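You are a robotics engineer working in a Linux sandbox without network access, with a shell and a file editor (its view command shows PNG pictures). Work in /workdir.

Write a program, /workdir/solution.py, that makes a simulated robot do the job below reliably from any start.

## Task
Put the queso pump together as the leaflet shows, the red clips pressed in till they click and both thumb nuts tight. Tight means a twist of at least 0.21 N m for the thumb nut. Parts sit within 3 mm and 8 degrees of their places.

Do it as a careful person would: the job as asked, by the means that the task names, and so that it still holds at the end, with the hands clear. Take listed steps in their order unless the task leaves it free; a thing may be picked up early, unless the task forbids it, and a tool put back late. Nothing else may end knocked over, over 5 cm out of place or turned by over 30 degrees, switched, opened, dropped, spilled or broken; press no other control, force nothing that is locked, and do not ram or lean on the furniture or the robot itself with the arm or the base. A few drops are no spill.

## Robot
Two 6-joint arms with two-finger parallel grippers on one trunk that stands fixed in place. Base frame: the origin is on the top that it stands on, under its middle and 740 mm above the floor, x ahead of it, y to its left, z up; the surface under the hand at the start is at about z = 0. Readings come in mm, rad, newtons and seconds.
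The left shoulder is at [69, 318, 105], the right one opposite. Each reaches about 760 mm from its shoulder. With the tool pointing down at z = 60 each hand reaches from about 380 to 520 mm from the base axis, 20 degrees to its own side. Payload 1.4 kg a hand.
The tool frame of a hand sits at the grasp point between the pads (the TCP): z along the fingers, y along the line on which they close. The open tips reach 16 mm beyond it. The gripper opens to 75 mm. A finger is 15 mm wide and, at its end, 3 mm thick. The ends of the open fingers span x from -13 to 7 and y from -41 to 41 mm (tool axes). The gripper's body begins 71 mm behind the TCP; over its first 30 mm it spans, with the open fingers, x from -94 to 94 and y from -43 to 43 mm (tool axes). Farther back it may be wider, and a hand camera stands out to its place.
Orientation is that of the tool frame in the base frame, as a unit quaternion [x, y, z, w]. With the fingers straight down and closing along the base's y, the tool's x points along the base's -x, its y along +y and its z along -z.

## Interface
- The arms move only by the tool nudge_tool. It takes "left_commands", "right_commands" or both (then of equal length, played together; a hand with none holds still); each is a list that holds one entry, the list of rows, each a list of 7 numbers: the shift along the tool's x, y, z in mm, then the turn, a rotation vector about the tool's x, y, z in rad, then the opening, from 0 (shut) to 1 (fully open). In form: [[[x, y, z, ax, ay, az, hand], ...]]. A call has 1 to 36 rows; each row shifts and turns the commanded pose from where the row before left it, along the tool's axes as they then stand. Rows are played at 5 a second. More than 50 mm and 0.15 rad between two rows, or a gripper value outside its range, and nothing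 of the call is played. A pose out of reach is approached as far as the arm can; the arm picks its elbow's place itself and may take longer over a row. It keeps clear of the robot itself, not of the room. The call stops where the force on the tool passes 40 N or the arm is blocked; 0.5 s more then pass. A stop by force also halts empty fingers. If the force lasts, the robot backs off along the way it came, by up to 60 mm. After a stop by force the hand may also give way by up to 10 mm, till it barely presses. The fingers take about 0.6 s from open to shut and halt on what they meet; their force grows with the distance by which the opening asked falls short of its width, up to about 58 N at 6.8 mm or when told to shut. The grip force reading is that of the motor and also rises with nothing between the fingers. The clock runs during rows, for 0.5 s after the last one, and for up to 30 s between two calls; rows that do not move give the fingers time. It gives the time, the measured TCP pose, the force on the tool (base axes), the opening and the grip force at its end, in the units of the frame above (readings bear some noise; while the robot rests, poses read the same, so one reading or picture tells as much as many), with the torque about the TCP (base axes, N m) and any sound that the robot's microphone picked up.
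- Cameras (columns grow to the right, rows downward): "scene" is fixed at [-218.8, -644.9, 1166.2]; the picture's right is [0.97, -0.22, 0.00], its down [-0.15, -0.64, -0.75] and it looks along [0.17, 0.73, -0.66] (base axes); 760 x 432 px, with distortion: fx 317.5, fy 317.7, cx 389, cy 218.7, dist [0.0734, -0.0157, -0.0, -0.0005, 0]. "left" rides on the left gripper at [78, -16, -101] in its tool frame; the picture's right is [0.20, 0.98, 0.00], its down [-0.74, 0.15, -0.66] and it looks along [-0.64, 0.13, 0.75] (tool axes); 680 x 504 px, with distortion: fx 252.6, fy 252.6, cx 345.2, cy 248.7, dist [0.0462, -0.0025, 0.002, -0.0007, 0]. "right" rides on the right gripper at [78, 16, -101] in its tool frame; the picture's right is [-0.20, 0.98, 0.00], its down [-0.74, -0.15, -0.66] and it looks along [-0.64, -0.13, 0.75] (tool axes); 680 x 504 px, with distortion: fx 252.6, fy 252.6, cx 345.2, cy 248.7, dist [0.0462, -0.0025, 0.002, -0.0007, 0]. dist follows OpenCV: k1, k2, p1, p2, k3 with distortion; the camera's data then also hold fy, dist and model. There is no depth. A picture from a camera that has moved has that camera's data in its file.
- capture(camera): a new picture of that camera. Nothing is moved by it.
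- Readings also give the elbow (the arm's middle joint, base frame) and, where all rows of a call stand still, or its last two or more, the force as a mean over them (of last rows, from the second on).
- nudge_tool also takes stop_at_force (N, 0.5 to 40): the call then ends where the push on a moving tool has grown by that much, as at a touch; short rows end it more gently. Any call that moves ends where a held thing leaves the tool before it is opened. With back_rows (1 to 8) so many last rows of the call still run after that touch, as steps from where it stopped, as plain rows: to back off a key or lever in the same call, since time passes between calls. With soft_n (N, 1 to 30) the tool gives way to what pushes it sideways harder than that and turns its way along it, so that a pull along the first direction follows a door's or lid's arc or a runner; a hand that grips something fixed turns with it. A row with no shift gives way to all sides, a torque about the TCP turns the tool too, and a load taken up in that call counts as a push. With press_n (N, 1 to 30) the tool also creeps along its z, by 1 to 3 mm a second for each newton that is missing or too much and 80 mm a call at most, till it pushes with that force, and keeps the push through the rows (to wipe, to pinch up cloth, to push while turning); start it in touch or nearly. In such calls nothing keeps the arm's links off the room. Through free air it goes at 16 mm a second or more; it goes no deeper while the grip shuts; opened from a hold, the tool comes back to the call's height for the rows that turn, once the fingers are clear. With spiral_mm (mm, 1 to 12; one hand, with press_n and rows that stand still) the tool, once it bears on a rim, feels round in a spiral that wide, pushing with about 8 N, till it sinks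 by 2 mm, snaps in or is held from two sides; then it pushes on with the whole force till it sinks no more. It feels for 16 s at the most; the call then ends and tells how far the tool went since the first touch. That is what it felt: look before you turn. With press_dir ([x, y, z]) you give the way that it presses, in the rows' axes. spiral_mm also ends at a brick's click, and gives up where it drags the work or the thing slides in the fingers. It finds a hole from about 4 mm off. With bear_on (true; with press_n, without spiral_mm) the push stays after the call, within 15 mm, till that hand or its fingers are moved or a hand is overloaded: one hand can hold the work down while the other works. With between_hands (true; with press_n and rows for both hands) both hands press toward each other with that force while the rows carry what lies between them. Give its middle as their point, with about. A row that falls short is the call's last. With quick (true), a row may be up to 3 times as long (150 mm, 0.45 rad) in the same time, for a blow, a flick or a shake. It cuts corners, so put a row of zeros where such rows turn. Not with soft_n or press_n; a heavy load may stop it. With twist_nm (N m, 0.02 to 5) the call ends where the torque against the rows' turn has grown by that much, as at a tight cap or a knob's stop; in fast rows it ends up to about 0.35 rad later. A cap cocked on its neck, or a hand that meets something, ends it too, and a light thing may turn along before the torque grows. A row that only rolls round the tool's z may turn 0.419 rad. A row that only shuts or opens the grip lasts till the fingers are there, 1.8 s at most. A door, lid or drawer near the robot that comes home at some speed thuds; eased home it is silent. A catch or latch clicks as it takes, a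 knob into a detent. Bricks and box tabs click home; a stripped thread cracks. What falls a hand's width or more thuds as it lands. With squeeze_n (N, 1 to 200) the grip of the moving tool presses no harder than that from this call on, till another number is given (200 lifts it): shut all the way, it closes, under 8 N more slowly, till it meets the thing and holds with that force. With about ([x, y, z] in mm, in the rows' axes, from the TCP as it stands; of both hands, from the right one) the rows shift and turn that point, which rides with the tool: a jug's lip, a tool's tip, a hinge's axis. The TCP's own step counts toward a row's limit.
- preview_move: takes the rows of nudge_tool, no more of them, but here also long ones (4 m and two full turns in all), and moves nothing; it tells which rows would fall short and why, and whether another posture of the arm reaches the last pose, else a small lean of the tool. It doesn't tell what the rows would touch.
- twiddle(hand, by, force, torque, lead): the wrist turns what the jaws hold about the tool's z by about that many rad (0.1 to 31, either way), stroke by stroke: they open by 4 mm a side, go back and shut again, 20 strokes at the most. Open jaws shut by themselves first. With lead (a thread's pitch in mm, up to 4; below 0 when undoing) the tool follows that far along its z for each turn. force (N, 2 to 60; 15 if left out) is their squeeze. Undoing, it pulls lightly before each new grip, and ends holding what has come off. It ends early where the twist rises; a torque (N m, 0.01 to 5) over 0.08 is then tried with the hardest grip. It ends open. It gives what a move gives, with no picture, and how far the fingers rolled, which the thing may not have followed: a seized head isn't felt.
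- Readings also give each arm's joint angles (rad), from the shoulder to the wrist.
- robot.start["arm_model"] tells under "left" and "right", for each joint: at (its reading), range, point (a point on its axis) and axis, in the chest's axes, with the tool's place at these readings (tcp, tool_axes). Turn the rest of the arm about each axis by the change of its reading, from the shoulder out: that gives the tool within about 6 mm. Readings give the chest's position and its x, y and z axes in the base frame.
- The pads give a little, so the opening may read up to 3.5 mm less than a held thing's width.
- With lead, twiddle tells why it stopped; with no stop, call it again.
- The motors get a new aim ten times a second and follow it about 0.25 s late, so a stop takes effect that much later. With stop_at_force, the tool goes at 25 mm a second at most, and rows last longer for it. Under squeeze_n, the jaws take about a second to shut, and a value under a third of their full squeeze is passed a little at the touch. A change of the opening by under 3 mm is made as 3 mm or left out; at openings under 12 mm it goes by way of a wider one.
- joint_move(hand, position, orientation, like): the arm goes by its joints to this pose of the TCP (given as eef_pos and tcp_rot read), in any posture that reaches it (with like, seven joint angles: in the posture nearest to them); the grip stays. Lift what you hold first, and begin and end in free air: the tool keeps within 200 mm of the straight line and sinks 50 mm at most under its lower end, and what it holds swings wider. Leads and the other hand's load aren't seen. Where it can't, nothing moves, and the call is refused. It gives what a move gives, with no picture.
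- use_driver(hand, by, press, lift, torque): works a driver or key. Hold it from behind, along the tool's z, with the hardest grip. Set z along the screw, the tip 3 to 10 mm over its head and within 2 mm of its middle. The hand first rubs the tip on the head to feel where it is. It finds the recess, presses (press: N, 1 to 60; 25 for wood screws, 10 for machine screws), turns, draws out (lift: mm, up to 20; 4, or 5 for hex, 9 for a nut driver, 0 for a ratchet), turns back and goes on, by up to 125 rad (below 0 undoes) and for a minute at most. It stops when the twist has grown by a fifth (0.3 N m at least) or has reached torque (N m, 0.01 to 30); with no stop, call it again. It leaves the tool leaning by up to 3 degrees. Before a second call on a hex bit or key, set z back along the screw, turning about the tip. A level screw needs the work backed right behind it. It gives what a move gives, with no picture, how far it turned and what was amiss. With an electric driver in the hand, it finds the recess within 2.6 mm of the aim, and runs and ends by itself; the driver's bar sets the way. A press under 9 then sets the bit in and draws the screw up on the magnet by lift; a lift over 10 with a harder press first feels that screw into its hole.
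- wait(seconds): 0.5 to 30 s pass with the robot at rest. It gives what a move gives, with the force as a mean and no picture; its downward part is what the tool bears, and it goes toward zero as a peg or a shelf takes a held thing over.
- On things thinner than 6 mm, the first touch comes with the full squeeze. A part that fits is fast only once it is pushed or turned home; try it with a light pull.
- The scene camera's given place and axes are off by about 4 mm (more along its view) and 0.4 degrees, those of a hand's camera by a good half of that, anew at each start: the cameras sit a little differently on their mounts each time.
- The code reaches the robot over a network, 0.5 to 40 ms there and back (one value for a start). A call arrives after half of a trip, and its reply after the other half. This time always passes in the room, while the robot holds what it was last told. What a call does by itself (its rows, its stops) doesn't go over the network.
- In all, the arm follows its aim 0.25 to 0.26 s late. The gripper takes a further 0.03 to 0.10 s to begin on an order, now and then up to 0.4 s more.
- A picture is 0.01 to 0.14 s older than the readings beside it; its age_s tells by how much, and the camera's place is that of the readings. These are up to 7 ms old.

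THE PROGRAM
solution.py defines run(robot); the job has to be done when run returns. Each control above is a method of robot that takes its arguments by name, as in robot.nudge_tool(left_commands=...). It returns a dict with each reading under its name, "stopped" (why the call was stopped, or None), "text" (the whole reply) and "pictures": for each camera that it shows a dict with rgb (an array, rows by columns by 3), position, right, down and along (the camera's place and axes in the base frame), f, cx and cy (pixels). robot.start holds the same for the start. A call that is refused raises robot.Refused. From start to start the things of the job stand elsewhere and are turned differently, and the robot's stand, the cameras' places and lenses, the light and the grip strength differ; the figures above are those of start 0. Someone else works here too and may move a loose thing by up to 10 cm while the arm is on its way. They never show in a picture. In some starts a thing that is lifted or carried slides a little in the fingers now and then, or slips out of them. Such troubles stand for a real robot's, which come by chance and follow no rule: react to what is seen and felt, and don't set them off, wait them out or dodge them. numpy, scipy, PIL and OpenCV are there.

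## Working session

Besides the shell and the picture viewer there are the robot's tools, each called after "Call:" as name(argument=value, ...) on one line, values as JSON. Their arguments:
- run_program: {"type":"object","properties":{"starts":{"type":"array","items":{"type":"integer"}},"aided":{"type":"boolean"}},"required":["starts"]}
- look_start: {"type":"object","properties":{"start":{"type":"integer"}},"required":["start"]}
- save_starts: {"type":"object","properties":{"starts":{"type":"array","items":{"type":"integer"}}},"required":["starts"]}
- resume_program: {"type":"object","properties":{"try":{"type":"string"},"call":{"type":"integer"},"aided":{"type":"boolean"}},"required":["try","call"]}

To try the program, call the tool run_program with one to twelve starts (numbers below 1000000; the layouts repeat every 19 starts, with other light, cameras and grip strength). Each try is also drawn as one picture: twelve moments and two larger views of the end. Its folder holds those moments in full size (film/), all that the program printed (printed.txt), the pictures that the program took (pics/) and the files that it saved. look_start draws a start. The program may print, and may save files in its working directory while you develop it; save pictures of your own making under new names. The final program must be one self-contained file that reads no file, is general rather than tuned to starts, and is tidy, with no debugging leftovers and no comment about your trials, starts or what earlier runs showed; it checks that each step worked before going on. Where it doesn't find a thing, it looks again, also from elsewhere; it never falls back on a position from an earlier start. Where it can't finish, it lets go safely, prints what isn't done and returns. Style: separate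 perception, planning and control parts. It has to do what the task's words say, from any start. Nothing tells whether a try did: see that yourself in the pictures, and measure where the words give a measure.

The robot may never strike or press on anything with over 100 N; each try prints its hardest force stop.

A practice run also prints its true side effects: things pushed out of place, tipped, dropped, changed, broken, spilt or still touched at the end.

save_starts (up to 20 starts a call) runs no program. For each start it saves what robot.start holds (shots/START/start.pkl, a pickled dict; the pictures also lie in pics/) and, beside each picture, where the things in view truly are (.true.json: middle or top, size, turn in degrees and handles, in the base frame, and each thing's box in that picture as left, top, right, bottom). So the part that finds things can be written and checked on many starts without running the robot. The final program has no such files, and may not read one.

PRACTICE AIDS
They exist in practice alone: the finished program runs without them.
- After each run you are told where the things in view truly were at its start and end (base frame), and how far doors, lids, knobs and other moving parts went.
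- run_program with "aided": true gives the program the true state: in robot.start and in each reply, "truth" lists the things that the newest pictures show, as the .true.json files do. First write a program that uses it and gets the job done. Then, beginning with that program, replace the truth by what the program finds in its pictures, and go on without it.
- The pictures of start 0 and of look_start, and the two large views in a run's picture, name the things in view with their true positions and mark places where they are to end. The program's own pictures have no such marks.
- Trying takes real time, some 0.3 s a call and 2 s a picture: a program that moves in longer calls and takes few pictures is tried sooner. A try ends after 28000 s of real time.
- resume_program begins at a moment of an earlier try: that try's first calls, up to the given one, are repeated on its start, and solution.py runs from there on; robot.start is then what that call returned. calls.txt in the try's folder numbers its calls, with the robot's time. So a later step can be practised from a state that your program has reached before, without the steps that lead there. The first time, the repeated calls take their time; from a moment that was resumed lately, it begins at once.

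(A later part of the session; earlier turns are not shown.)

Call:
run_program(starts=[231,232,233,234,235,236,237,243,244,245,248,249])

```text
start 231: the program ran to its end; ended at 1478 s after 764 calls; force stops 0; side effects: none; picture: runs/032_start231/film.png
truly, at the start (base frame, mm): pump housing middle [309.0, 355.0, 70.0], turned -88.0 degrees; bronze bush middle [165.0, 571.0, 17.0], turned 81.0 degrees; black rotor middle [256.0, 661.0, 29.0], turned 9.0 degrees; white roller middle [458.0, 467.0, 22.0], turned 37.0 degrees; white roller middle [350.0, 505.0, 22.0], turned -39.0 degrees; white roller middle [191.0, -5.0, 9.0], turned -2.0 degrees; white roller middle [272.0, 30.0, 22.0], turned 117.0 degrees; blue retainer middle [404.0, 484.0, 22.0], turned -179.0 degrees; pump tube middle [415.0, 627.0, 19.0], turned 176.0 degrees; clear cover middle [401.0, 142.0, 35.0], turned -88.0 degrees; red tube clip middle [173.0, 386.0, 18.0], turned 125.0 degrees; red tube clip middle [160.0, 144.0, 18.0], turned -51.0 degrees; thumb nut middle [263.0, 196.0, 21.0], turned -38.0 degrees; thumb nut middle [286.0, 134.0, 21.0], turned -88.0 degrees; loose red shirt middle [272.0, -147.0, 44.0], its own corners (two of the hem, then the upper outer ends) [[177.0, -157.0, 5.0], [282.0, -128.0, 2.0], [192.0, -277.0, 12.0], [202.0, -88.0, 1.0]], the middle of its top edge [383.0, -180.0, 5.0], 12% lying open; brown prep board middle [420.0, 358.0, 6.0], turned -88.0 degrees
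truly, at the end (base frame, mm): pump housing middle [309.0, 355.0, 70.0], turned -88.0 degrees; black rotor middle [320.0, 356.0, 78.0], turned 2.0 degrees; white roller middle [304.0, 370.0, 77.0], turned -112.0 degrees; blue retainer middle [320.0, 356.0, 97.0], turned -178.0 degrees; pump tube middle [284.0, 355.0, 77.0], turned -88.0 degrees; clear cover middle [321.0, 357.0, 110.0], turned -88.0 degrees; red tube clip middle [243.0, 314.0, 87.0], turned 92.0 degrees; red tube clip middle [241.0, 393.0, 87.0], turned 93.0 degrees; thumb nut middle [317.0, 428.0, 124.0], turned -9.0 degrees; thumb nut middle [322.0, 284.0, 124.0], turned -79.0 degrees; loose red shirt middle [272.0, -147.0, 44.0], its own corners (two of the hem, then the upper outer ends) [[177.0, -157.0, 5.0], [282.0, -128.0, 2.0], [192.0, -277.0, 12.0], [202.0, -88.0, 1.0]], the middle of its top edge [383.0, -180.0, 5.0], 12% lying open
sim 1478s real 3897s cpu 131s calls 764; [180] roller: the fingers stop 7 mm from their place | [764] done: the pump is together and both nuts are tight

start 232: the program ran to its end; ended at 1627 s after 842 calls; force stops 0; side effects: none; picture: runs/032_start232/film.png
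truly, at the start (base frame, mm): pump housing middle [327.0, 352.0, 70.0], turned -89.0 degrees; bronze bush middle [470.0, 414.0, 17.0], turned -119.0 degrees; black rotor middle [415.0, 533.0, 29.0], turned -62.0 degrees; white roller middle [262.0, 697.0, 9.0], turned -172.0 degrees; white roller middle [144.0, 479.0, 9.0], turned 89.0 degrees; white roller middle [223.0, -14.0, 9.0], turned 180.0 degrees; white roller middle [247.0, 108.0, 22.0], turned -3.0 degrees; blue retainer middle [308.0, 567.0, 22.0], turned -84.0 degrees; pump tube middle [464.0, 668.0, 19.0], turned 114.0 degrees; clear cover middle [411.0, 135.0, 35.0], turned -90.0 degrees; red tube clip middle [159.0, 159.0, 15.0], turned -76.0 degrees; red tube clip middle [319.0, 140.0, 18.0], turned -150.0 degrees; thumb nut middle [155.0, 388.0, 14.0], turned 127.0 degrees; thumb nut middle [358.0, 10.0, 14.0], turned 178.0 degrees; loose red shirt middle [272.0, -147.0, 44.0], its own corners (two of the hem, then the upper outer ends) [[177.0, -157.0, 5.0], [282.0, -128.0, 2.0], [192.0, -277.0, 12.0], [202.0, -88.0, 1.0]], the middle of its top edge [383.0, -180.0, 5.0], 12% lying open; brown prep board middle [436.0, 350.0, 6.0], turned -90.0 degrees
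truly, at the end (base frame, mm): pump housing middle [327.0, 352.0, 70.0], turned -89.0 degrees; black rotor middle [338.0, 352.0, 78.0], turned -89.0 degrees; white roller middle [353.0, 338.0, 77.0], turned -146.0 degrees; white roller middle [323.0, 366.0, 77.0], turned -172.0 degrees; white roller middle [352.0, 367.0, 77.0], turned 43.0 degrees; white roller middle [324.0, 337.0, 77.0], turned 85.0 degrees; blue retainer middle [338.0, 352.0, 97.0], turned -89.0 degrees; pump tube middle [303.0, 352.0, 77.0], turned -89.0 degrees; clear cover middle [338.0, 353.0, 110.0], turned -89.0 degrees; red tube clip middle [261.0, 311.0, 87.0], turned 91.0 degrees; red tube clip middle [259.0, 390.0, 87.0], turned 91.0 degrees; thumb nut middle [336.0, 424.0, 124.0], turned 44.0 degrees; thumb nut middle [339.0, 280.0, 124.0], turned -135.0 degrees; loose red shirt middle [273.0, -146.0, 42.0], its own corners (two of the hem, then the upper outer ends) [[177.0, -157.0, 5.0], [282.0, -128.0, 2.0], [192.0, -277.0, 12.0], [202.0, -88.0, 1.0]], the middle of its top edge [383.0, -180.0, 5.0], 12% lying open
sim 1627s real 4010s cpu 166s calls 842; push nut [153. 388.  13.] by [-40.  69.   0.] c0.9 lean 10 z[16. 16.  4.] | [842] done: the pump is together and both nuts are tight

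start 233: the program ran to its end; ended at 1842 s after 879 calls; force stops 0; side effects: none; picture: runs/032_start233/film.png
truly, at the start (base frame, mm): pump housing middle [325.0, -50.0, 70.0], turned -90.0 degrees; bronze bush middle [458.0, 4.0, 17.0], turned -19.0 degrees; black rotor middle [290.0, 152.0, 29.0], turned 2.0 degrees; white roller middle [228.0, 174.0, 22.0], turned 20.0 degrees; white roller middle [478.0, 69.0, 22.0], turned 169.0 degrees; white roller middle [180.0, -362.0, 22.0], turned -92.0 degrees; white roller middle [479.0, -172.0, 22.0], turned 75.0 degrees; blue retainer middle [219.0, 265.0, 22.0], turned 125.0 degrees; pump tube middle [494.0, 248.0, 19.0], turned 108.0 degrees; clear cover middle [420.0, -349.0, 35.0], turned -169.0 degrees; red tube clip middle [309.0, -173.0, 18.0], turned -38.0 degrees; red tube clip middle [243.0, -390.0, 14.0], turned -17.0 degrees; thumb nut middle [155.0, -40.0, 14.0], turned 8.0 degrees; thumb nut middle [443.0, -213.0, 21.0], turned 97.0 degrees; brown prep board middle [436.0, -50.0, 6.0], turned -90.0 degrees; loose red shirt middle [272.0, -547.0, 44.0], its own corners (two of the hem, then the upper outer ends) [[177.0, -557.0, 5.0], [282.0, -528.0, 2.0], [192.0, -677.0, 12.0], [202.0, -488.0, 1.0]], the middle of its top edge [383.0, -580.0, 5.0], 12% lying open
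truly, at the end (base frame, mm): pump housing middle [324.0, -50.0, 70.0], turned -90.0 degrees; black rotor middle [335.0, -50.0, 78.0], turned -1.0 degrees; blue retainer middle [335.0, -50.0, 97.0], turned 90.0 degrees; pump tube middle [300.0, -50.0, 77.0], turned -90.0 degrees; clear cover middle [336.0, -49.0, 110.0], turned -90.0 degrees; red tube clip middle [257.0, -11.0, 87.0], turned 90.0 degrees; red tube clip middle [258.0, -90.0, 87.0], turned 92.0 degrees; thumb nut middle [335.0, 22.0, 124.0], turned -125.0 degrees; thumb nut middle [336.0, -122.0, 124.0], turned 97.0 degrees; loose red shirt middle [272.0, -547.0, 44.0], its own corners (two of the hem, then the upper outer ends) [[177.0, -557.0, 5.0], [282.0, -528.0, 2.0], [192.0, -677.0, 12.0], [202.0, -488.0, 1.0]], the middle of its top edge [383.0, -580.0, 5.0], 12% lying open
sim 1842s real 4245s cpu 221s calls 879; [145] roller: the fingers stop 6 mm from their place | [187] roller: the fingers stop 6 mm from their place | [227] roller: it sticks 24 mm above its seat | [763] nut: the housing is not where it was | [879] done: the pump is together and both nuts are tight

start 234: the program ran to its end; ended at 1354 s after 725 calls; force stops 0; side effects: none; picture: runs/032_start234/film.png
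truly, at the start (base frame, mm): pump housing middle [303.0, 352.0, 70.0], turned -176.0 degrees; bronze bush middle [176.0, 614.0, 17.0], turned -18.0 degrees; black rotor middle [282.0, 496.0, 29.0], turned 72.0 degrees; white roller middle [175.0, 527.0, 22.0], turned 174.0 degrees; white roller middle [285.0, 646.0, 22.0], turned -143.0 degrees; white roller middle [193.0, 140.0, 22.0], turned -36.0 degrees; blue retainer middle [207.0, 684.0, 21.0], turned 43.0 degrees; pump tube middle [421.0, 572.0, 19.0], turned 0.0 degrees; clear cover middle [362.0, 51.0, 35.0], turned -85.0 degrees; red tube clip middle [129.0, 423.0, 6.0], turned -130.0 degrees; thumb nut middle [271.0, 174.0, 21.0], turned -74.0 degrees; thumb nut middle [440.0, 262.0, 21.0], turned 64.0 degrees; brown prep board middle [436.0, 350.0, 6.0], turned -90.0 degrees; queso pump leaflet middle [603.0, 350.0, 145.0], turned -90.0 degrees; loose red shirt middle [272.0, -147.0, 44.0], its own corners (two of the hem, then the upper outer ends) [[177.0, -157.0, 5.0], [282.0, -128.0, 2.0], [192.0, -277.0, 12.0], [202.0, -88.0, 1.0]], the middle of its top edge [383.0, -180.0, 5.0], 12% lying open; shirt board middle [352.0, -280.0, -324.0], turned -90.0 degrees
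truly, at the end (base frame, mm): pump housing middle [303.0, 352.0, 70.0], turned -176.0 degrees; black rotor middle [304.0, 341.0, 78.0], turned 5.0 degrees; white roller middle [317.0, 357.0, 77.0], turned 152.0 degrees; white roller middle [288.0, 354.0, 77.0], turned -166.0 degrees; white roller middle [320.0, 327.0, 77.0], turned -28.0 degrees; blue retainer middle [304.0, 341.0, 97.0], turned 4.0 degrees; pump tube middle [301.0, 376.0, 77.0], turned -175.0 degrees; clear cover middle [304.0, 341.0, 110.0], turned -176.0 degrees; red tube clip middle [259.0, 416.0, 87.0], turned 4.0 degrees; red tube clip middle [337.0, 422.0, 87.0], turned 3.0 degrees; thumb nut middle [375.0, 346.0, 124.0], turned -56.0 degrees; thumb nut middle [232.0, 336.0, 124.0], turned 44.0 degrees; loose red shirt middle [272.0, -147.0, 44.0], its own corners (two of the hem, then the upper outer ends) [[177.0, -157.0, 5.0], [282.0, -128.0, 2.0], [192.0, -277.0, 12.0], [202.0, -88.0, 1.0]], the middle of its top edge [383.0, -180.0, 5.0], 12% lying open; shirt board middle [352.0, -280.0, -324.0], turned -90.0 degrees
sim 1354s real 3499s cpu 102s calls 725; [58] bush: it sticks 11 mm above its seat | [348] clip: the left arm was stopped: fell short | push clip [118. 424.   5.] by [-25.  43.   0.] c1.0 lean 20 z[5. 5. 5.] | [725] done: the pump is together and both nuts are tight

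start 235: the program ran to its end; ended at 2051 s after 998 calls; force stops 0; side effects: none; picture: runs/032_start235/film.png
truly, at the start (base frame, mm): pump housing middle [325.0, -50.0, 70.0], turned -90.0 degrees; bronze bush middle [458.0, 40.0, 17.0], turned -10.0 degrees; white roller middle [243.0, 181.0, 22.0], turned 44.0 degrees; white roller middle [145.0, 250.0, 9.0], turned -86.0 degrees; white roller middle [188.0, -369.0, 22.0], turned 21.0 degrees; white roller middle [437.0, -143.0, 22.0], turned -7.0 degrees; blue retainer middle [311.0, 262.0, 22.0], turned -20.0 degrees; pump tube middle [421.0, 172.0, 19.0], turned 0.0 degrees; clear cover middle [411.0, -265.0, 35.0], turned -90.0 degrees; red tube clip middle [180.0, -90.0, 18.0], turned 130.0 degrees; red tube clip middle [310.0, -388.0, 13.0], turned -46.0 degrees; thumb nut middle [133.0, -99.0, 9.0], turned -9.0 degrees; thumb nut middle [323.0, -278.0, 21.0], turned -179.0 degrees; brown prep board middle [436.0, -50.0, 6.0], turned -90.0 degrees; loose red shirt middle [272.0, -547.0, 44.0], its own corners (two of the hem, then the upper outer ends) [[177.0, -557.0, 5.0], [282.0, -528.0, 2.0], [192.0, -677.0, 12.0], [202.0, -488.0, 1.0]], the middle of its top edge [383.0, -580.0, 5.0], 12% lying open; queso pump leaflet middle [603.0, -50.0, 145.0], turned -90.0 degrees
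truly, at the end (base frame, mm): pump housing middle [325.0, -50.0, 70.0], turned -90.0 degrees; black rotor middle [336.0, -50.0, 78.0], turned -179.0 degrees; white roller middle [320.0, -36.0, 77.0], turned 34.0 degrees; white roller middle [351.0, -64.0, 77.0], turned -57.0 degrees; white roller middle [321.0, -66.0, 77.0], turned 142.0 degrees; white roller middle [350.0, -35.0, 77.0], turned 70.0 degrees; blue retainer middle [335.0, -50.0, 97.0], turned -89.0 degrees; pump tube middle [301.0, -50.0, 77.0], turned -90.0 degrees; clear cover middle [336.0, -49.0, 110.0], turned -90.0 degrees; red tube clip middle [258.0, -10.0, 87.0], turned -90.0 degrees; red tube clip middle [258.0, -89.0, 87.0], turned -88.0 degrees; thumb nut middle [336.0, -122.0, 124.0], turned -69.0 degrees; thumb nut middle [336.0, 22.0, 124.0], turned 171.0 degrees; loose red shirt middle [272.0, -547.0, 44.0], its own corners (two of the hem, then the upper outer ends) [[177.0, -557.0, 5.0], [282.0, -528.0, 2.0], [192.0, -677.0, 12.0], [202.0, -488.0, 1.0]], the middle of its top edge [383.0, -580.0, 5.0], 12% lying open
sim 2051s real 4660s cpu 304s calls 998; [572] clip: it sticks 18 mm above its seat | [586] clip: it is not where it was | [850] nut: the housing is not where it was | [864] nut: the housing is not where it was | [998] done: the pump is together and both nuts are tight

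start 236: the program ran to its end; ended at 1554 s after 793 calls; force stops 0; side effects: none; picture: runs/032_start236/film.png
truly, at the start (base frame, mm): pump housing middle [325.0, 350.0, 70.0], turned -90.0 degrees; bronze bush middle [303.0, 564.0, 17.0], turned 114.0 degrees; black rotor middle [157.0, 682.0, 26.0], turned -167.0 degrees; white roller middle [380.0, 463.0, 22.0], turned -158.0 degrees; white roller middle [234.0, 527.0, 22.0], turned 3.0 degrees; white roller middle [154.0, 62.0, 10.0], turned 160.0 degrees; white roller middle [258.0, 68.0, 22.0], turned -73.0 degrees; blue retainer middle [287.0, 661.0, 22.0], turned -142.0 degrees; pump tube middle [421.0, 572.0, 19.0], turned 0.0 degrees; clear cover middle [411.0, 135.0, 35.0], turned -90.0 degrees; red tube clip middle [226.0, 135.0, 29.0], turned -90.0 degrees; thumb nut middle [276.0, 150.0, 21.0], turned 59.0 degrees; thumb nut middle [462.0, 265.0, 21.0], turned 178.0 degrees; loose red shirt middle [272.0, -147.0, 44.0], its own corners (two of the hem, then the upper outer ends) [[177.0, -157.0, 5.0], [282.0, -128.0, 2.0], [192.0, -277.0, 12.0], [202.0, -88.0, 1.0]], the middle of its top edge [383.0, -180.0, 5.0], 12% lying open; brown prep board middle [436.0, 350.0, 6.0], turned -90.0 degrees
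truly, at the end (base frame, mm): pump housing middle [325.0, 350.0, 70.0], turned -90.0 degrees; black rotor middle [335.0, 350.0, 78.0], turned -88.0 degrees; white roller middle [320.0, 364.0, 77.0], turned -143.0 degrees; white roller middle [321.0, 334.0, 77.0], turned 2.0 degrees; white roller middle [351.0, 335.0, 77.0], turned -61.0 degrees; white roller middle [349.0, 366.0, 77.0], turned 22.0 degrees; blue retainer middle [335.0, 350.0, 97.0], turned -179.0 degrees; pump tube middle [301.0, 350.0, 77.0], turned -90.0 degrees; clear cover middle [336.0, 351.0, 110.0], turned -90.0 degrees; red tube clip middle [258.0, 311.0, 87.0], turned -92.0 degrees; red tube clip middle [258.0, 390.0, 87.0], turned 90.0 degrees; thumb nut middle [336.0, 278.0, 124.0], turned 76.0 degrees; thumb nut middle [336.0, 422.0, 124.0], turned 155.0 degrees; loose red shirt middle [272.0, -147.0, 44.0], its own corners (two of the hem, then the upper outer ends) [[177.0, -157.0, 5.0], [282.0, -128.0, 2.0], [192.0, -277.0, 12.0], [202.0, -88.0, 1.0]], the middle of its top edge [383.0, -180.0, 5.0], 12% lying open
sim 1554s real 4065s cpu 97s calls 793; [76] rotor: it is not where it was | [115] rotor: it sticks 37 mm above its seat | [135] rotor: it sticks 37 mm above its seat | [158] rotor: it sticks 37 mm above its seat | [429] clip: it sticks 15 mm above its seat | [445] clip: it sticks 15 mm above its seat | [793] done: the pump is together and both nuts are tight

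start 237: the program ran to its end; ended at 1345 s after 690 calls; force stops 0; side effects: none; picture: runs/032_start237/film.png
truly, at the start (base frame, mm): pump housing middle [325.0, 350.0, 70.0], turned -90.0 degrees; bronze bush middle [179.0, 580.0, 17.0], turned -155.0 degrees; black rotor middle [456.0, 387.0, 29.0], turned -78.0 degrees; white roller middle [168.0, 512.0, 22.0], turned -130.0 degrees; white roller middle [213.0, -8.0, 10.0], turned -84.0 degrees; white roller middle [305.0, 86.0, 22.0], turned -129.0 degrees; blue retainer middle [290.0, 581.0, 22.0], turned -103.0 degrees; pump tube middle [421.0, 572.0, 19.0], turned 0.0 degrees; clear cover middle [402.0, 46.0, 35.0], turned 93.0 degrees; red tube clip middle [210.0, 268.0, 18.0], turned 167.0 degrees; red tube clip middle [240.0, 79.0, 18.0], turned 63.0 degrees; thumb nut middle [447.0, 171.0, 21.0], turned 116.0 degrees; brown prep board middle [436.0, 350.0, 6.0], turned -90.0 degrees; queso pump leaflet middle [603.0, 350.0, 145.0], turned -90.0 degrees; loose red shirt middle [272.0, -147.0, 44.0], its own corners (two of the hem, then the upper outer ends) [[177.0, -157.0, 5.0], [282.0, -128.0, 2.0], [192.0, -277.0, 12.0], [202.0, -88.0, 1.0]], the middle of its top edge [383.0, -180.0, 5.0], 12% lying open; folded crew shirt middle [346.0, -278.0, -289.0], turned -89.0 degrees
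truly, at the end (base frame, mm): pump housing middle [324.0, 350.0, 70.0], turned -90.0 degrees; black rotor middle [335.0, 350.0, 78.0], turned -89.0 degrees; white roller middle [321.0, 335.0, 77.0], turned -139.0 degrees; white roller middle [320.0, 364.0, 77.0], turned 132.0 degrees; white roller middle [350.0, 336.0, 77.0], turned -152.0 degrees; white roller middle [349.0, 365.0, 77.0], turned -53.0 degrees; blue retainer middle [335.0, 350.0, 97.0], turned -180.0 degrees; pump tube middle [301.0, 350.0, 77.0], turned -90.0 degrees; clear cover middle [335.0, 351.0, 110.0], turned -90.0 degrees; red tube clip middle [257.0, 310.0, 87.0], turned 89.0 degrees; red tube clip middle [257.0, 389.0, 87.0], turned 90.0 degrees; thumb nut middle [335.0, 422.0, 124.0], turned 156.0 degrees; thumb nut middle [335.0, 278.0, 124.0], turned 107.0 degrees; loose red shirt middle [272.0, -147.0, 44.0], its own corners (two of the hem, then the upper outer ends) [[177.0, -157.0, 5.0], [282.0, -128.0, 2.0], [192.0, -277.0, 12.0], [202.0, -88.0, 1.0]], the middle of its top edge [383.0, -180.0, 5.0], 12% lying open; folded crew shirt middle [346.0, -278.0, -289.0], turned -89.0 degrees; folded crew shirt middle [361.0, -281.0, -309.0], turned -91.0 degrees
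sim 1345s real 3451s cpu 106s calls 690; [690] done: the pump is together and both nuts are tight

start 243: the program ran to its end; ended at 1338 s after 598 calls; force stops 0; side effects: none; picture: runs/032_start243/film.png
truly, at the start (base frame, mm): pump housing middle [319.0, 348.0, 70.0], turned -91.0 degrees; bronze bush middle [290.0, 673.0, 17.0], turned 69.0 degrees; white roller middle [137.0, 505.0, 9.0], turned -95.0 degrees; white roller middle [350.0, 640.0, 22.0], turned -175.0 degrees; white roller middle [205.0, 21.0, 22.0], turned 109.0 degrees; white roller middle [180.0, 145.0, 22.0], turned -86.0 degrees; blue retainer middle [155.0, 641.0, 19.0], turned 99.0 degrees; pump tube middle [431.0, 529.0, 19.0], turned 177.0 degrees; clear cover middle [401.0, 132.0, 35.0], turned -91.0 degrees; red tube clip middle [183.0, 250.0, 18.0], turned -125.0 degrees; red tube clip middle [241.0, 134.0, 18.0], turned 113.0 degrees; thumb nut middle [164.0, 441.0, 21.0], turned 9.0 degrees; thumb nut middle [458.0, 296.0, 21.0], turned -107.0 degrees; loose red shirt middle [272.0, -147.0, 44.0], its own corners (two of the hem, then the upper outer ends) [[177.0, -157.0, 5.0], [282.0, -128.0, 2.0], [192.0, -277.0, 12.0], [202.0, -88.0, 1.0]], the middle of its top edge [383.0, -180.0, 5.0], 12% lying open
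truly, at the end (base frame, mm): pump housing middle [319.0, 348.0, 70.0], turned -91.0 degrees; bronze bush middle [290.0, 673.0, 17.0], turned 69.0 degrees; black rotor middle [307.0, 498.0, 29.0], turned -91.0 degrees; white roller middle [137.0, 505.0, 9.0], turned -95.0 degrees; white roller middle [350.0, 640.0, 22.0], turned -175.0 degrees; white roller middle [205.0, 21.0, 22.0], turned 109.0 degrees; white roller middle [180.0, 145.0, 22.0], turned -86.0 degrees; blue retainer middle [154.0, 641.0, 18.0], turned 98.0 degrees; pump tube middle [421.0, 532.0, 19.0], turned -172.0 degrees; clear cover middle [349.0, 162.0, 35.0], turned -31.0 degrees; red tube clip middle [183.0, 250.0, 18.0], turned -125.0 degrees; red tube clip middle [241.0, 134.0, 18.0], turned 113.0 degrees; thumb nut middle [164.0, 441.0, 21.0], turned 9.0 degrees; thumb nut middle [458.0, 296.0, 21.0], turned -107.0 degrees; loose red shirt middle [272.0, -148.0, 43.0], its own corners (two of the hem, then the upper outer ends) [[177.0, -157.0, 5.0], [282.0, -128.0, 2.0], [192.0, -277.0, 12.0], [202.0, -88.0, 1.0]], the middle of its top edge [383.0, -180.0, 5.0], 12% lying open
sim 1338s real 2660s cpu 535s calls 598; [274] bush: it is not where it was | [411] bush: it is not where it was | [421] bush: it is not where it was | [439] bush: it is not where it was | [473] bush: it is not where it was | [595] the bush is nowhere in view | [598] not done: bush, rotor, roller, retainer, tube, clip, cover, nut

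start 244: the program ran to its end; ended at 2042 s after 989 calls; force stops 0; side effects: none; picture: runs/032_start244/film.png
truly, at the start (base frame, mm): pump housing middle [212.0, 69.0, 68.0], turned 2.0 degrees; bronze bush middle [407.0, 67.0, 17.0], turned -102.0 degrees; black rotor middle [186.0, 359.0, 29.0], turned 86.0 degrees; white roller middle [276.0, 277.0, 22.0], turned -46.0 degrees; white roller middle [444.0, 190.0, 22.0], turned -24.0 degrees; white roller middle [152.0, -280.0, 10.0], turned -45.0 degrees; white roller middle [327.0, -163.0, 22.0], turned 111.0 degrees; blue retainer middle [283.0, 360.0, 22.0], turned 44.0 degrees; pump tube middle [415.0, 339.0, 19.0], turned -7.0 degrees; clear cover middle [411.0, -165.0, 35.0], turned -90.0 degrees; red tube clip middle [357.0, 54.0, 18.0], turned -81.0 degrees; thumb nut middle [149.0, -63.0, 15.0], turned 112.0 degrees; thumb nut middle [344.0, -291.0, 14.0], turned 50.0 degrees; loose red shirt middle [272.0, -447.0, 44.0], its own corners (two of the hem, then the upper outer ends) [[177.0, -457.0, 5.0], [282.0, -428.0, 2.0], [192.0, -577.0, 12.0], [202.0, -388.0, 1.0]], the middle of its top edge [383.0, -480.0, 5.0], 12% lying open; brown prep board middle [436.0, 50.0, 6.0], turned -90.0 degrees; queso pump leaflet middle [603.0, 50.0, 145.0], turned -90.0 degrees
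truly, at the end (base frame, mm): pump housing middle [210.0, 70.0, 68.0], turned 1.0 degrees; black rotor middle [210.0, 81.0, 76.0], turned 93.0 degrees; white roller middle [194.0, 94.0, 75.0], turned -79.0 degrees; white roller middle [196.0, 65.0, 75.0], turned -16.0 degrees; white roller middle [224.0, 97.0, 76.0], turned -116.0 degrees; blue retainer middle [209.0, 81.0, 95.0], turned 3.0 degrees; pump tube middle [211.0, 45.0, 75.0], turned 1.0 degrees; clear cover middle [209.0, 82.0, 108.0], turned 1.0 degrees; red tube clip middle [172.0, 2.0, 84.0], turned 2.0 degrees; red tube clip middle [251.0, 4.0, 86.0], turned 1.0 degrees; thumb nut middle [137.0, 80.0, 120.0], turned 154.0 degrees; thumb nut middle [281.0, 82.0, 124.0], turned -90.0 degrees; loose red shirt middle [272.0, -447.0, 44.0], its own corners (two of the hem, then the upper outer ends) [[177.0, -457.0, 5.0], [282.0, -428.0, 2.0], [192.0, -577.0, 12.0], [202.0, -388.0, 1.0]], the middle of its top edge [383.0, -480.0, 5.0], 12% lying open
sim 2042s real 4656s cpu 236s calls 989; [86] bush: it has slipped in the fingers | [115] bush: it sticks 13 mm above its seat | [141] bush: it sticks 13 mm above its seat | push roller [ 162. -279.    9.] by [-35. 136.   0.] c3.1 lean 20 z[5. 5. 5.] | [345] roller: the left arm was stopped: fell short | [355] roller: the right arm was stopped: fell short | [465] clip: it is not where it was | [690] nut: the housing is not where it was | [989] done: the pump is together and both nuts are tight

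start 245: the program ran to its end; ended at 1928 s after 1227 calls; force stops 0; side effects: none; picture: runs/032_start245/film.png
truly, at the start (base frame, mm): pump housing middle [223.0, 336.0, 68.0], turned -2.0 degrees; bronze bush middle [404.0, 388.0, 17.0], turned -48.0 degrees; black rotor middle [400.0, 523.0, 29.0], turned 147.0 degrees; white roller middle [429.0, 330.0, 22.0], turned -129.0 degrees; white roller middle [231.0, 25.0, 22.0], turned 140.0 degrees; pump tube middle [330.0, 641.0, 19.0], turned -96.0 degrees; clear cover middle [411.0, 135.0, 35.0], turned -90.0 degrees; red tube clip middle [257.0, 148.0, 18.0], turned 96.0 degrees; thumb nut middle [258.0, 204.0, 21.0], turned 125.0 degrees; thumb nut middle [277.0, 79.0, 21.0], turned 118.0 degrees; brown prep board middle [436.0, 350.0, 6.0], turned -90.0 degrees; queso pump leaflet middle [603.0, 350.0, 145.0], turned -90.0 degrees; loose red shirt middle [272.0, -147.0, 44.0], its own corners (two of the hem, then the upper outer ends) [[177.0, -157.0, 5.0], [282.0, -128.0, 2.0], [192.0, -277.0, 12.0], [202.0, -88.0, 1.0]], the middle of its top edge [383.0, -180.0, 5.0], 12% lying open
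truly, at the end (base frame, mm): pump housing middle [221.0, 336.0, 68.0], turned -2.0 degrees; black rotor middle [221.0, 347.0, 76.0], turned 178.0 degrees; white roller middle [205.0, 332.0, 75.0], turned -153.0 degrees; white roller middle [206.0, 362.0, 75.0], turned 93.0 degrees; white roller middle [236.0, 361.0, 76.0], turned -31.0 degrees; white roller middle [235.0, 331.0, 76.0], turned -100.0 degrees; blue retainer middle [220.0, 347.0, 95.0], turned -92.0 degrees; pump tube middle [220.0, 309.0, 75.0], turned -1.0 degrees; clear cover middle [220.0, 346.0, 108.0], turned -1.0 degrees; red tube clip middle [179.0, 270.0, 84.0], turned -2.0 degrees; red tube clip middle [258.0, 268.0, 86.0], turned -2.0 degrees; thumb nut middle [148.0, 349.0, 121.0], turned 73.0 degrees; thumb nut middle [292.0, 345.0, 124.0], turned 148.0 degrees; loose red shirt middle [272.0, -147.0, 44.0], its own corners (two of the hem, then the upper outer ends) [[177.0, -157.0, 5.0], [282.0, -128.0, 2.0], [192.0, -277.0, 12.0], [202.0, -88.0, 1.0]], the middle of its top edge [383.0, -180.0, 5.0], 12% lying open
sim 1928s real 5215s cpu 106s calls 1227; [1227] done: the pump is together and both nuts are tight

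start 248: the program ran to its end; ended at 1566 s after 759 calls; force stops 0; side effects: none; picture: runs/032_start248/film.png
truly, at the start (base frame, mm): pump housing middle [325.0, -50.0, 70.0], turned -90.0 degrees; bronze bush middle [186.0, 276.0, 17.0], turned 147.0 degrees; black rotor middle [250.0, 118.0, 29.0], turned 101.0 degrees; white roller middle [478.0, 61.0, 22.0], turned 59.0 degrees; white roller middle [191.0, 164.0, 22.0], turned -148.0 degrees; white roller middle [180.0, -360.0, 22.0], turned -95.0 degrees; white roller middle [315.0, -313.0, 22.0], turned -172.0 degrees; blue retainer middle [314.0, 244.0, 22.0], turned -55.0 degrees; pump tube middle [421.0, 172.0, 19.0], turned 0.0 degrees; clear cover middle [411.0, -265.0, 35.0], turned -90.0 degrees; red tube clip middle [79.0, -53.0, 6.0], turned 41.0 degrees; red tube clip middle [285.0, -387.0, 15.0], turned 44.0 degrees; thumb nut middle [183.0, -19.0, 21.0], turned -69.0 degrees; thumb nut middle [463.0, -90.0, 21.0], turned 62.0 degrees; brown prep board middle [436.0, -50.0, 6.0], turned -90.0 degrees; loose red shirt middle [272.0, -547.0, 44.0], its own corners (two of the hem, then the upper outer ends) [[177.0, -557.0, 5.0], [282.0, -528.0, 2.0], [192.0, -677.0, 12.0], [202.0, -488.0, 1.0]], the middle of its top edge [383.0, -580.0, 5.0], 12% lying open
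truly, at the end (base frame, mm): pump housing middle [325.0, -50.0, 70.0], turned -90.0 degrees; black rotor middle [336.0, -50.0, 78.0], turned 91.0 degrees; white roller middle [350.0, -35.0, 77.0], turned -21.0 degrees; white roller middle [320.0, -36.0, 77.0], turned -174.0 degrees; white roller middle [321.0, -65.0, 77.0], turned 7.0 degrees; white roller middle [351.0, -65.0, 77.0], turned 180.0 degrees; blue retainer middle [335.0, -50.0, 97.0], turned -90.0 degrees; pump tube middle [301.0, -51.0, 77.0], turned -90.0 degrees; clear cover middle [336.0, -49.0, 110.0], turned -90.0 degrees; red tube clip middle [258.0, -10.0, 87.0], turned 90.0 degrees; thumb nut middle [336.0, 22.0, 124.0], turned -82.0 degrees; thumb nut middle [336.0, -122.0, 124.0], turned 8.0 degrees; loose red shirt middle [272.0, -547.0, 44.0], its own corners (two of the hem, then the upper outer ends) [[177.0, -557.0, 5.0], [282.0, -528.0, 2.0], [192.0, -677.0, 12.0], [202.0, -488.0, 1.0]], the middle of its top edge [383.0, -580.0, 5.0], 12% lying open
sim 1566s real 3849s cpu 184s calls 759; [416] clip: it is not where it was | [759] done: the pump is together and both nuts are tight

start 249: the program ran to its end; ended at 1695 s after 839 calls; force stops 0; side effects: none; picture: runs/032_start249/film.png
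truly, at the start (base frame, mm): pump housing middle [300.0, 279.0, 70.0], turned 79.0 degrees; bronze bush middle [195.0, 684.0, 14.0], turned -166.0 degrees; black rotor middle [295.0, 534.0, 29.0], turned -91.0 degrees; white roller middle [281.0, 617.0, 22.0], turned 34.0 degrees; white roller middle [184.0, 582.0, 22.0], turned -72.0 degrees; white roller middle [307.0, 133.0, 22.0], turned -94.0 degrees; blue retainer middle [398.0, 687.0, 20.0], turned 52.0 degrees; pump tube middle [421.0, 552.0, 19.0], turned -6.0 degrees; clear cover middle [398.0, 69.0, 35.0], turned -95.0 degrees; red tube clip middle [174.0, 180.0, 18.0], turned -137.0 degrees; red tube clip middle [428.0, 298.0, 18.0], turned -89.0 degrees; thumb nut middle [140.0, 228.0, 9.0], turned -102.0 degrees; thumb nut middle [272.0, -17.0, 9.0], turned -45.0 degrees; brown prep board middle [436.0, 350.0, 6.0], turned -90.0 degrees; queso pump leaflet middle [603.0, 350.0, 145.0], turned -90.0 degrees; loose red shirt middle [272.0, -147.0, 44.0], its own corners (two of the hem, then the upper outer ends) [[177.0, -157.0, 5.0], [282.0, -128.0, 2.0], [192.0, -277.0, 12.0], [202.0, -88.0, 1.0]], the middle of its top edge [383.0, -180.0, 5.0], 12% lying open
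truly, at the end (base frame, mm): pump housing middle [299.0, 279.0, 70.0], turned 79.0 degrees; black rotor middle [289.0, 281.0, 78.0], turned -100.0 degrees; white roller middle [301.0, 264.0, 77.0], turned 17.0 degrees; white roller middle [277.0, 299.0, 77.0], turned 143.0 degrees; white roller middle [272.0, 269.0, 77.0], turned 76.0 degrees; white roller middle [306.0, 294.0, 77.0], turned 170.0 degrees; blue retainer middle [289.0, 281.0, 97.0], turned -11.0 degrees; pump tube middle [324.0, 274.0, 77.0], turned 79.0 degrees; clear cover middle [289.0, 281.0, 110.0], turned 79.0 degrees; red tube clip middle [358.0, 228.0, 87.0], turned 79.0 degrees; red tube clip middle [373.0, 305.0, 87.0], turned -101.0 degrees; thumb nut middle [302.0, 352.0, 124.0], turned -62.0 degrees; thumb nut middle [275.0, 211.0, 124.0], turned -147.0 degrees; loose red shirt middle [272.0, -147.0, 44.0], its own corners (two of the hem, then the upper outer ends) [[177.0, -157.0, 5.0], [282.0, -128.0, 2.0], [192.0, -277.0, 12.0], [202.0, -88.0, 1.0]], the middle of its top edge [383.0, -180.0, 5.0], 12% lying open
sim 1695s real 4039s cpu 174s calls 839; [128] roller: it has slipped in the fingers | [232] roller: it is not where it was | push nut [133. 228.   9.] by [-21. -77.   0.] c2.1 lean 20 z[5. 5. 5.] | [385] clip: it is not where it was | push nut [265. -17.   9.] by [22. 12.  0.] c0.8 lean 10 z[4. 4. 4.] | [839] done: the pump is together and both nuts are tight
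```

```bash
cd /workdir; grep -v "outright\|  run " runs/032_start243/log.txt | cut -c1-330 | head -30; ls runs/032_start243/*.pkl | head -5; ls runs/032_start243/pics | head -50 | tr '\n' ' '; sed -n 1,94p src/82_finding.py; sed -n 1,135p src/42_housing.py
```

```text
[37 60s]   calib [14, 0]
[37 60s]   calib [14, 0]
[37 60s]   calib [14, 0]
[52 118s] hunt bush True [380. 558.  18.]
[82 205s] hunt rotor False False
[95 245s] hunt roller True [704. 508.  21.]
[102 259s] hunt roller True [ 713. -103.   25.]
[125 308s] hunt roller True [723. 295.  21.]
[151 359s] hunt roller True [583. 788.  19.]
[183 421s] hunt retainer False False
[200 460s] hunt tube True [422. 530.  17.]
[231 594s] hunt clip False False
[261 725s] hunt cover False False
[269 757s] hunt nut True [291. 501.  15.]
[269 757s] housing [329.1 345.3  11.8] -1.7 parts [('nut', [461.0, 291.0, 14.0]), ('bush', [380.0, 558.0, 18.0]), ('roller', [704.0, 508.0, 21.0]), ('roller', [713.0, -103.0, 25.0]), ('roller', [723.0, 295.0, 21.0]), ('roller', [583.0, 788.0, 19.0]), ('tube', [422.0, 530.0, 17.0]), ('nut', [291.0, 501.0, 15.0])]
[269 757s] choose bush None
[274 769s]  follow_part bush False 0.09/719 0.05/421 [379.8 558.3  17.8] tilt 61 ov1
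[274 769s] !! bush: it is not where it was
[338 885s] hunt bush False False
[405 1003s] hunt bush True [682. 334.  25.]
[405 1003s] choose bush None
[411 1014s]  follow_part bush False 0.24/656 0.47/257 [682.4 333.7  24.9] tilt 31 ov2
[411 1014s] !! bush: it is not where it was
[417 1022s] hunt bush True [700. 309.  24.]
[417 1022s] choose bush None
[421 1029s]  follow_part bush False 0.28/626 0.40/294 [699.9 309.5  24.2] tilt 28 ov3
[421 1029s] !! bush: it is not where it was
[435 1046s] hunt bush True [692. 148.  28.]
[435 1046s] choose bush None
[439 1052s]  follow_part bush False 0.19/624 0.19/318 [692.2 147.5  27.8] tilt 28 ov4
runs/032_start243/ck_0135_miss_roller.pkl
runs/032_start243/ck_0142_miss_roller.pkl
runs/032_start243/ck_0159_miss_retainer.pkl
runs/032_start243/ck_0166_miss_retainer.pkl
runs/032_start243/ck_0175_miss_retainer.pkl
000_left.json 000_left.png 000_right.json 000_right.png 000_scene.json 000_scene.png 005_left.json 005_left.png 007_left.json 007_left.png 009_left.json 009_left.png 012_left.json 012_left.png 015_left.json 015_left.png 017_left.json 017_left.png 019_left.json 019_left.png 022_left.json 022_left.png 025_left.json 025_left.png 027_left.json 027_left.png 030_left.json 030_left.png 032_left.json 032_left.png 035_left.json 035_left.png 038_left.json 038_left.png 041_left.json 041_left.png 043_left.json 043_left.png 046_left.json 046_left.png 049_left.json 049_left.png 052_left.json 052_left.png 055_left.json 055_left.png 058_left.json 058_left.png 061_left.json 061_left.png # ----------------------------------------------------------------------------------------------
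# Job: finding things
# ----------------------------------------------------------------------------------------------

def find_board(robot, overview):
    """The board's rough pose, from the scene camera."""
    board = search_board([overview])
    if board is None:
        board = search_board([Picture(robot.capture(camera='scene')['pictures']['scene'])])
    if board is None:
        raise Setback('the board is not in view')
    return board


def survey(crew, overview):
    """Finds the housing and the parts, and calibrates the arms that are near them."""
    site, pictures, middle = crew.site, [], crew.site.board[1, 3]
    nearer, other = sorted(FOOT, key=lambda side: abs(FOOT[side][1] - middle))
    for side in 2 * ([nearer, other] if abs(FOOT[other][1] - middle) < 480 else [nearer]):
        if crew.arms[side] not in crew.ready:
            with noted():
                pictures += calibrate(crew, crew.arms[side])
    if not crew.ready:
        raise Lost('the housing is not found')
    site.heaps, site.surveyed = find_cloth(pictures + [overview], site), True
    mosaic = Mosaic(pictures, site, site.area)
    for kind in (TUBE, COVER, RETAINER, ROTOR, BUSH, CLIP, NUT, ROLLER):
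        search_parts(kind, len(kind.seats), mosaic, site)
    for kind in STEPS:
        while len(site.loose(kind)) < len(kind.seats) and hunt(crew, kind, pictures, 4):
            pass


def calibrate(crew, arm):
    """Takes pictures of the board and the housing with one arm, and fits that arm's errors."""
    site, calibration, first = crew.site, Calibration(arm.model), not crew.ready
    crew.wake(arm)
    navigator = crew.navigator(arm)
    pictures = crew.pictures_from(arm, fan_of_views(navigator, site.board))
    picture, fit = search_housing(pictures, site.board)
    for spot in apply(site.board, [(-130, 0, 80), (-130, -170, 80), (-130, 170, 80)]):
        if not fit:
            pictures += crew.pictures_from(arm, varied(views_of(navigator, spot, (280, 340)), [arm.aim], 3))
            picture, fit = search_housing(pictures[-3:], site.board)
    if not fit:
        raise Setback('the housing is not in view')
    if first:
        site.housing = shift((*place_of(fit.pose)[:2], BOARD_TOP)) @ turn(Z, yaw_of(fit.pose))
    calibration.landmark(HOUSING, site.housing, (0.03, 0.03, *LEVEL[2:]) if first else FIXED)
    calibration.add(HOUSING, picture, fit)
    calibration.solve()
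    calibration.use_housing(pictures)
    views = views_of(navigator, apply(calibration.poses[HOUSING], RACE_TOP * Z))
    pictures += crew.pictures_from(arm, varied(views, [arm.aim], 9))
    calibration.use_housing(pictures)
    site.housing = calibration.poses[HOUSING]
    if first:
        site.board = search_board(pictures)
        if site.board is None:
            raise Setback('the board is not in view')
        site.board = fit_edges(BOARD, site.board, pictures, LEVEL, (8, 6, 4, 3, 2), site.furniture).pose
        overhangs = site.inside_board(apply(site.housing, HOUSING.corners)).min() < -20
        calibration.spreads[HOUSING] = (0.03, 0.03, 0.2, 30, 30, 3) if overhangs else LEVEL
    calibration.landmark(BOARD, site.board, LEVEL if first else FIXED)
    for _ in range(3):
        calibration.use_board(pictures, site.furniture)
    site.housing, site.board = calibration.poses[HOUSING], calibration.poses[BOARD]
    arm.trust_command()
    crew.ready.append(arm)
    return pictures


def calibrate_far(crew, arm, place):
    """Fits the errors of an arm that is needed at a place far from it, on the housing and the board as known."""
    site, calibration = crew.site, Calibration(arm.model)
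    crew.park()
    with site.in_doubt():
        crew.wake(arm)
        targets = (apply(site.housing, RACE_TOP * Z), place)
        views = np.vstack([views_of(crew.navigator(arm), target, (300, 350, 400, 450)) for target in targets])
        pictures = crew.pictures_from(arm, varied(views, [arm.aim], 12))
        crew.park()
    screens = site.bodies()[1:]
    found = [(picture, sight(HOUSING, site.housing, picture, 50, screens)) for picture in pictures]
    found = [(picture, fit) for picture, fit in found if fit]
    if not found:
        raise Setback(f'the housing is not in view of the {arm.side} arm')
    calibration.landmark(HOUSING, site.housing, FIXED)
    calibration.landmark(BOARD, site.board, FIXED)
    calibration.add(HOUSING, *max(found, key=lambda pair: pair[1].support))
    calibration.solve()
    calibration.use_housing(pictures, screens)
    for _ in range(3):
        calibration.use_board(pictures, site.furniture)
# ----------------------------------------------------------------------------------------------
# Perception: the board and the housing, and the arms' calibration on them
# ----------------------------------------------------------------------------------------------

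FREE = (0.15, 0.15, 0.15, 30, 30, 30)
LEVEL = (1e-3, 1e-3, 0.2, 30, 30, 0.1)
FIXED = (1e-3, 1e-3, 1e-3, 0.1, 0.1, 0.1)
WORK_AREA = ((30, -560), (560, 780))


def is_brown(colours):
    red, green, blue = np.moveaxis(colours + 4, -1, 0)
    return (red > 1.42 * blue) & (red > 1.15 * green) & (red < 1.7 * green) & (green > 1.12 * blue)


def search_board(pictures):
    """The board's pose, from where brown gives way to other colours; None if nowhere."""
    grid = Grid(np.subtract(WORK_AREA[0], (0, 60)), WORK_AREA[1], 4.0)
    votes, views = 0.0, 0.5
    for picture in pictures:
        colours, shown = grid.lay_out(picture, BOARD_TOP, steep=0.4 if picture.arm else 0.15)
        votes, views = votes + np.where(is_brown(colours), 1, -1) * shown, views + shown
    rims = [grid.stamp([rectangle(-out, 330, -330 - out, 330 + out)], 490) for out in (-30, 0, 30)]
    pattern = 2 * rims[1] - rims[0] - rims[2]
    score, near_edge = grid.best_match((votes / views).astype('f4'), pattern, np.arange(-14, 15) * DEG)
    return near_edge @ shift(270 * X) if score > 0.15 * np.abs(pattern).sum() else None


def sight(body, guess, picture, reach, screens=()):
    """A large body's fit in one picture near a guessed pose, or None if it doesn't show clearly."""
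    wide = (np.arange(0.88, 1.13, 0.04), np.arange(-8, 9, 4) * DEG) if reach > 12 else ()
    start = slide_onto_edges(body, guess, picture, reach, screens, *wide) if reach else guess
    spans = (6, 4, 3, 2, 2) if wide else (4, 3, 2, 2)
    fit = fit_edges(body, start, [picture], FREE if reach else np.divide(FREE, 10), spans, screens)
    if reach > 14 and fit.support < 0.75:
        return sight(body, fit.pose, picture, 14, screens)
    return fit if fit.support > 0.6 and fit.length > 350 else None


def search_housing(pictures, board, body=HOUSING):
    """Looks all over the board for the bright rim of the race; gives the best picture and fit."""
    grid = Grid(place_of(board)[:2] - (330, 380), place_of(board)[:2] + (110, 380), 3.0)
    rim = grid.stamp([solid[:, :2] for solid in HOUSING.solids if solid[:, 2].max() == RACE_TOP], 125)
    rim = cv2.GaussianBlur(rim, (0, 0), 0.7) - cv2.GaussianBlur(rim, (0, 0), 2.5)
    for height in BOARD_TOP + np.array([0, 16, -16]):
        matches = []
        for picture in pictures:
            colours, shown = grid.lay_out(picture, height + RACE_TOP, [(LEAFLET, board @ LEAFLET_ON_BOARD)])
            light = np.log(colours[..., 2] + 10)
            ridges = np.clip((light - cv2.GaussianBlur(light, (0, 0), 3)) / 0.2, -1, 1) * shown
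            matches.append((*grid.best_match(ridges.astype('f4'), rim, around(48)), picture))
        matches.sort(key=lambda match: -match[0])
        found = [(picture, sight(body, shift(height * Z) @ pose, picture, 16)) for _, pose, picture in matches[:5]]
        found = [(picture, fit) for picture, fit in found if fit and fit.support > 0.75]
        if found:
            return max(found, key=lambda pair: pair[1].support * pair[1].length ** 0.2)
    return None, None


class Calibration:
    """Fits an arm's errors, and the poses of some landmarks, to that arm's sightings of them."""

    UNEXPLAINED = np.diag(np.r_[np.full(3, 0.09 * DEG), np.full(3, 0.3)] ** 2)

    def __init__(self, arm):
        self.arm = arm
        self.poses, self.guesses, self.spreads = {}, {}, {}
        self.sightings = []

    def landmark(self, body, pose, spread):
        self.poses[body], self.guesses[body], self.spreads[body] = pose, pose, spread

    def add(self, body, picture, fit):
        to_camera = np.kron(np.eye(2), picture.from_world[:3, :3])
        doubt = to_camera @ np.linalg.inv(fit.information + 1e-4 * np.eye(6)) @ to_camera.T
        point = apply(inverse(fit.pose) @ picture.pose, 200 * Z)
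        lever = np.eye(6)
        lever[3:, :3] = np.cross(np.eye(3), (picture.from_world @ fit.pose)[:3, :3] @ (point - body.middle)).T
        whiten = np.linalg.cholesky(np.linalg.inv(4 * lever @ doubt @ lever.T + self.UNEXPLAINED)).T
        self.sightings.append((body, picture, picture.from_world @ fit.pose, point, whiten))

    def misses(self, unknowns):
        """What the sightings leave unexplained with these errors and steps of the landmarks."""
        self.arm.errors, steps = np.split(unknowns, [len(self.arm.USUAL)])
        for (body, guess), step in zip(self.guesses.items(), steps.reshape(-1, 6)):
            self.poses[body] = moved(guess, step, place_of(guess))
        bodies, pictures, seen, points, whiten = zip(*self.sightings)
        motors, headings = np.array([p.motors for p in pictures]), np.array([p.heading for p in pictures])
        cameras = self.arm.tool(motors + self.arm.slip(motors, headings)) @ self.arm.camera
        expected = inverse(cameras) @ np.array([self.poses[body] for body in bodies])
        misses = step_between(seen @ shift(points), expected @ shift(points), np.zeros(3))
        return (np.array(whiten) @ misses[..., None])[..., 0]

    def solve(self):
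        steps = [step_between(guess, self.poses[body], np.zeros(3)) for body, guess in self.guesses.items()]
        unknowns = np.concatenate([self.arm.errors, *steps])
        usual = np.r_[self.arm.USUAL, np.zeros(6 * len(steps))]
        spread = np.concatenate([self.arm.SPREAD, *self.spreads.values()])
        for attempt in range(3):
            misses = self.misses(unknowns)
            trust = 1 / np.sqrt(1 + np.sum(misses ** 2, 1, keepdims=True) / 16) if attempt else 1.0
            rates = np.array([(trust * (self.misses(unknowns + 1e-3 * probe) - misses) / 1e-3).ravel()
                              for probe in np.diag(spread)]).T
            pull = rates.T @ (trust * misses).ravel() + (unknowns - usual) / spread
            unknowns = unknowns - spread * np.linalg.solve(rates.T @ rates + np.eye(len(spread)), pull)
        self.misses(unknowns)

    def pictures_of(self, wanted):
        return [picture for body, picture, *_ in self.sightings if body is wanted]

    def use_housing(self, pictures, screens=()):
        """Adds each picture that shows the housing, those nearest to a known posture first."""
        waiting = [picture for picture in pictures if picture not in self.pictures_of(HOUSING)]
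        while waiting:
            known = np.array([picture.motors for picture in self.pictures_of(HOUSING)])
            picture = min(waiting, key=lambda other: norm(known - other.motors, axis=1).min())
            waiting.remove(picture)
            picture.place_camera()
            fit = sight(HOUSING, self.poses[HOUSING], picture, 26 if len(known) < 4 else 12, screens)
            if fit:
                self.add(HOUSING, picture, fit)
                self.solve()
        for picture in pictures:
            picture.place_camera()

    def use_board(self, pictures, screens):
        """Adds the board's edges as each picture shows them."""
        self.sightings = [sighting for sighting in self.sightings if sighting[0] is not BOARD]
        for picture in pictures:
            fit = sight(BOARD, self.poses[BOARD], picture, 0, screens)
            if fit:
                self.add(BOARD, picture, fit)
        self.solve()
        for picture in pictures:
            picture.place_camera()
```

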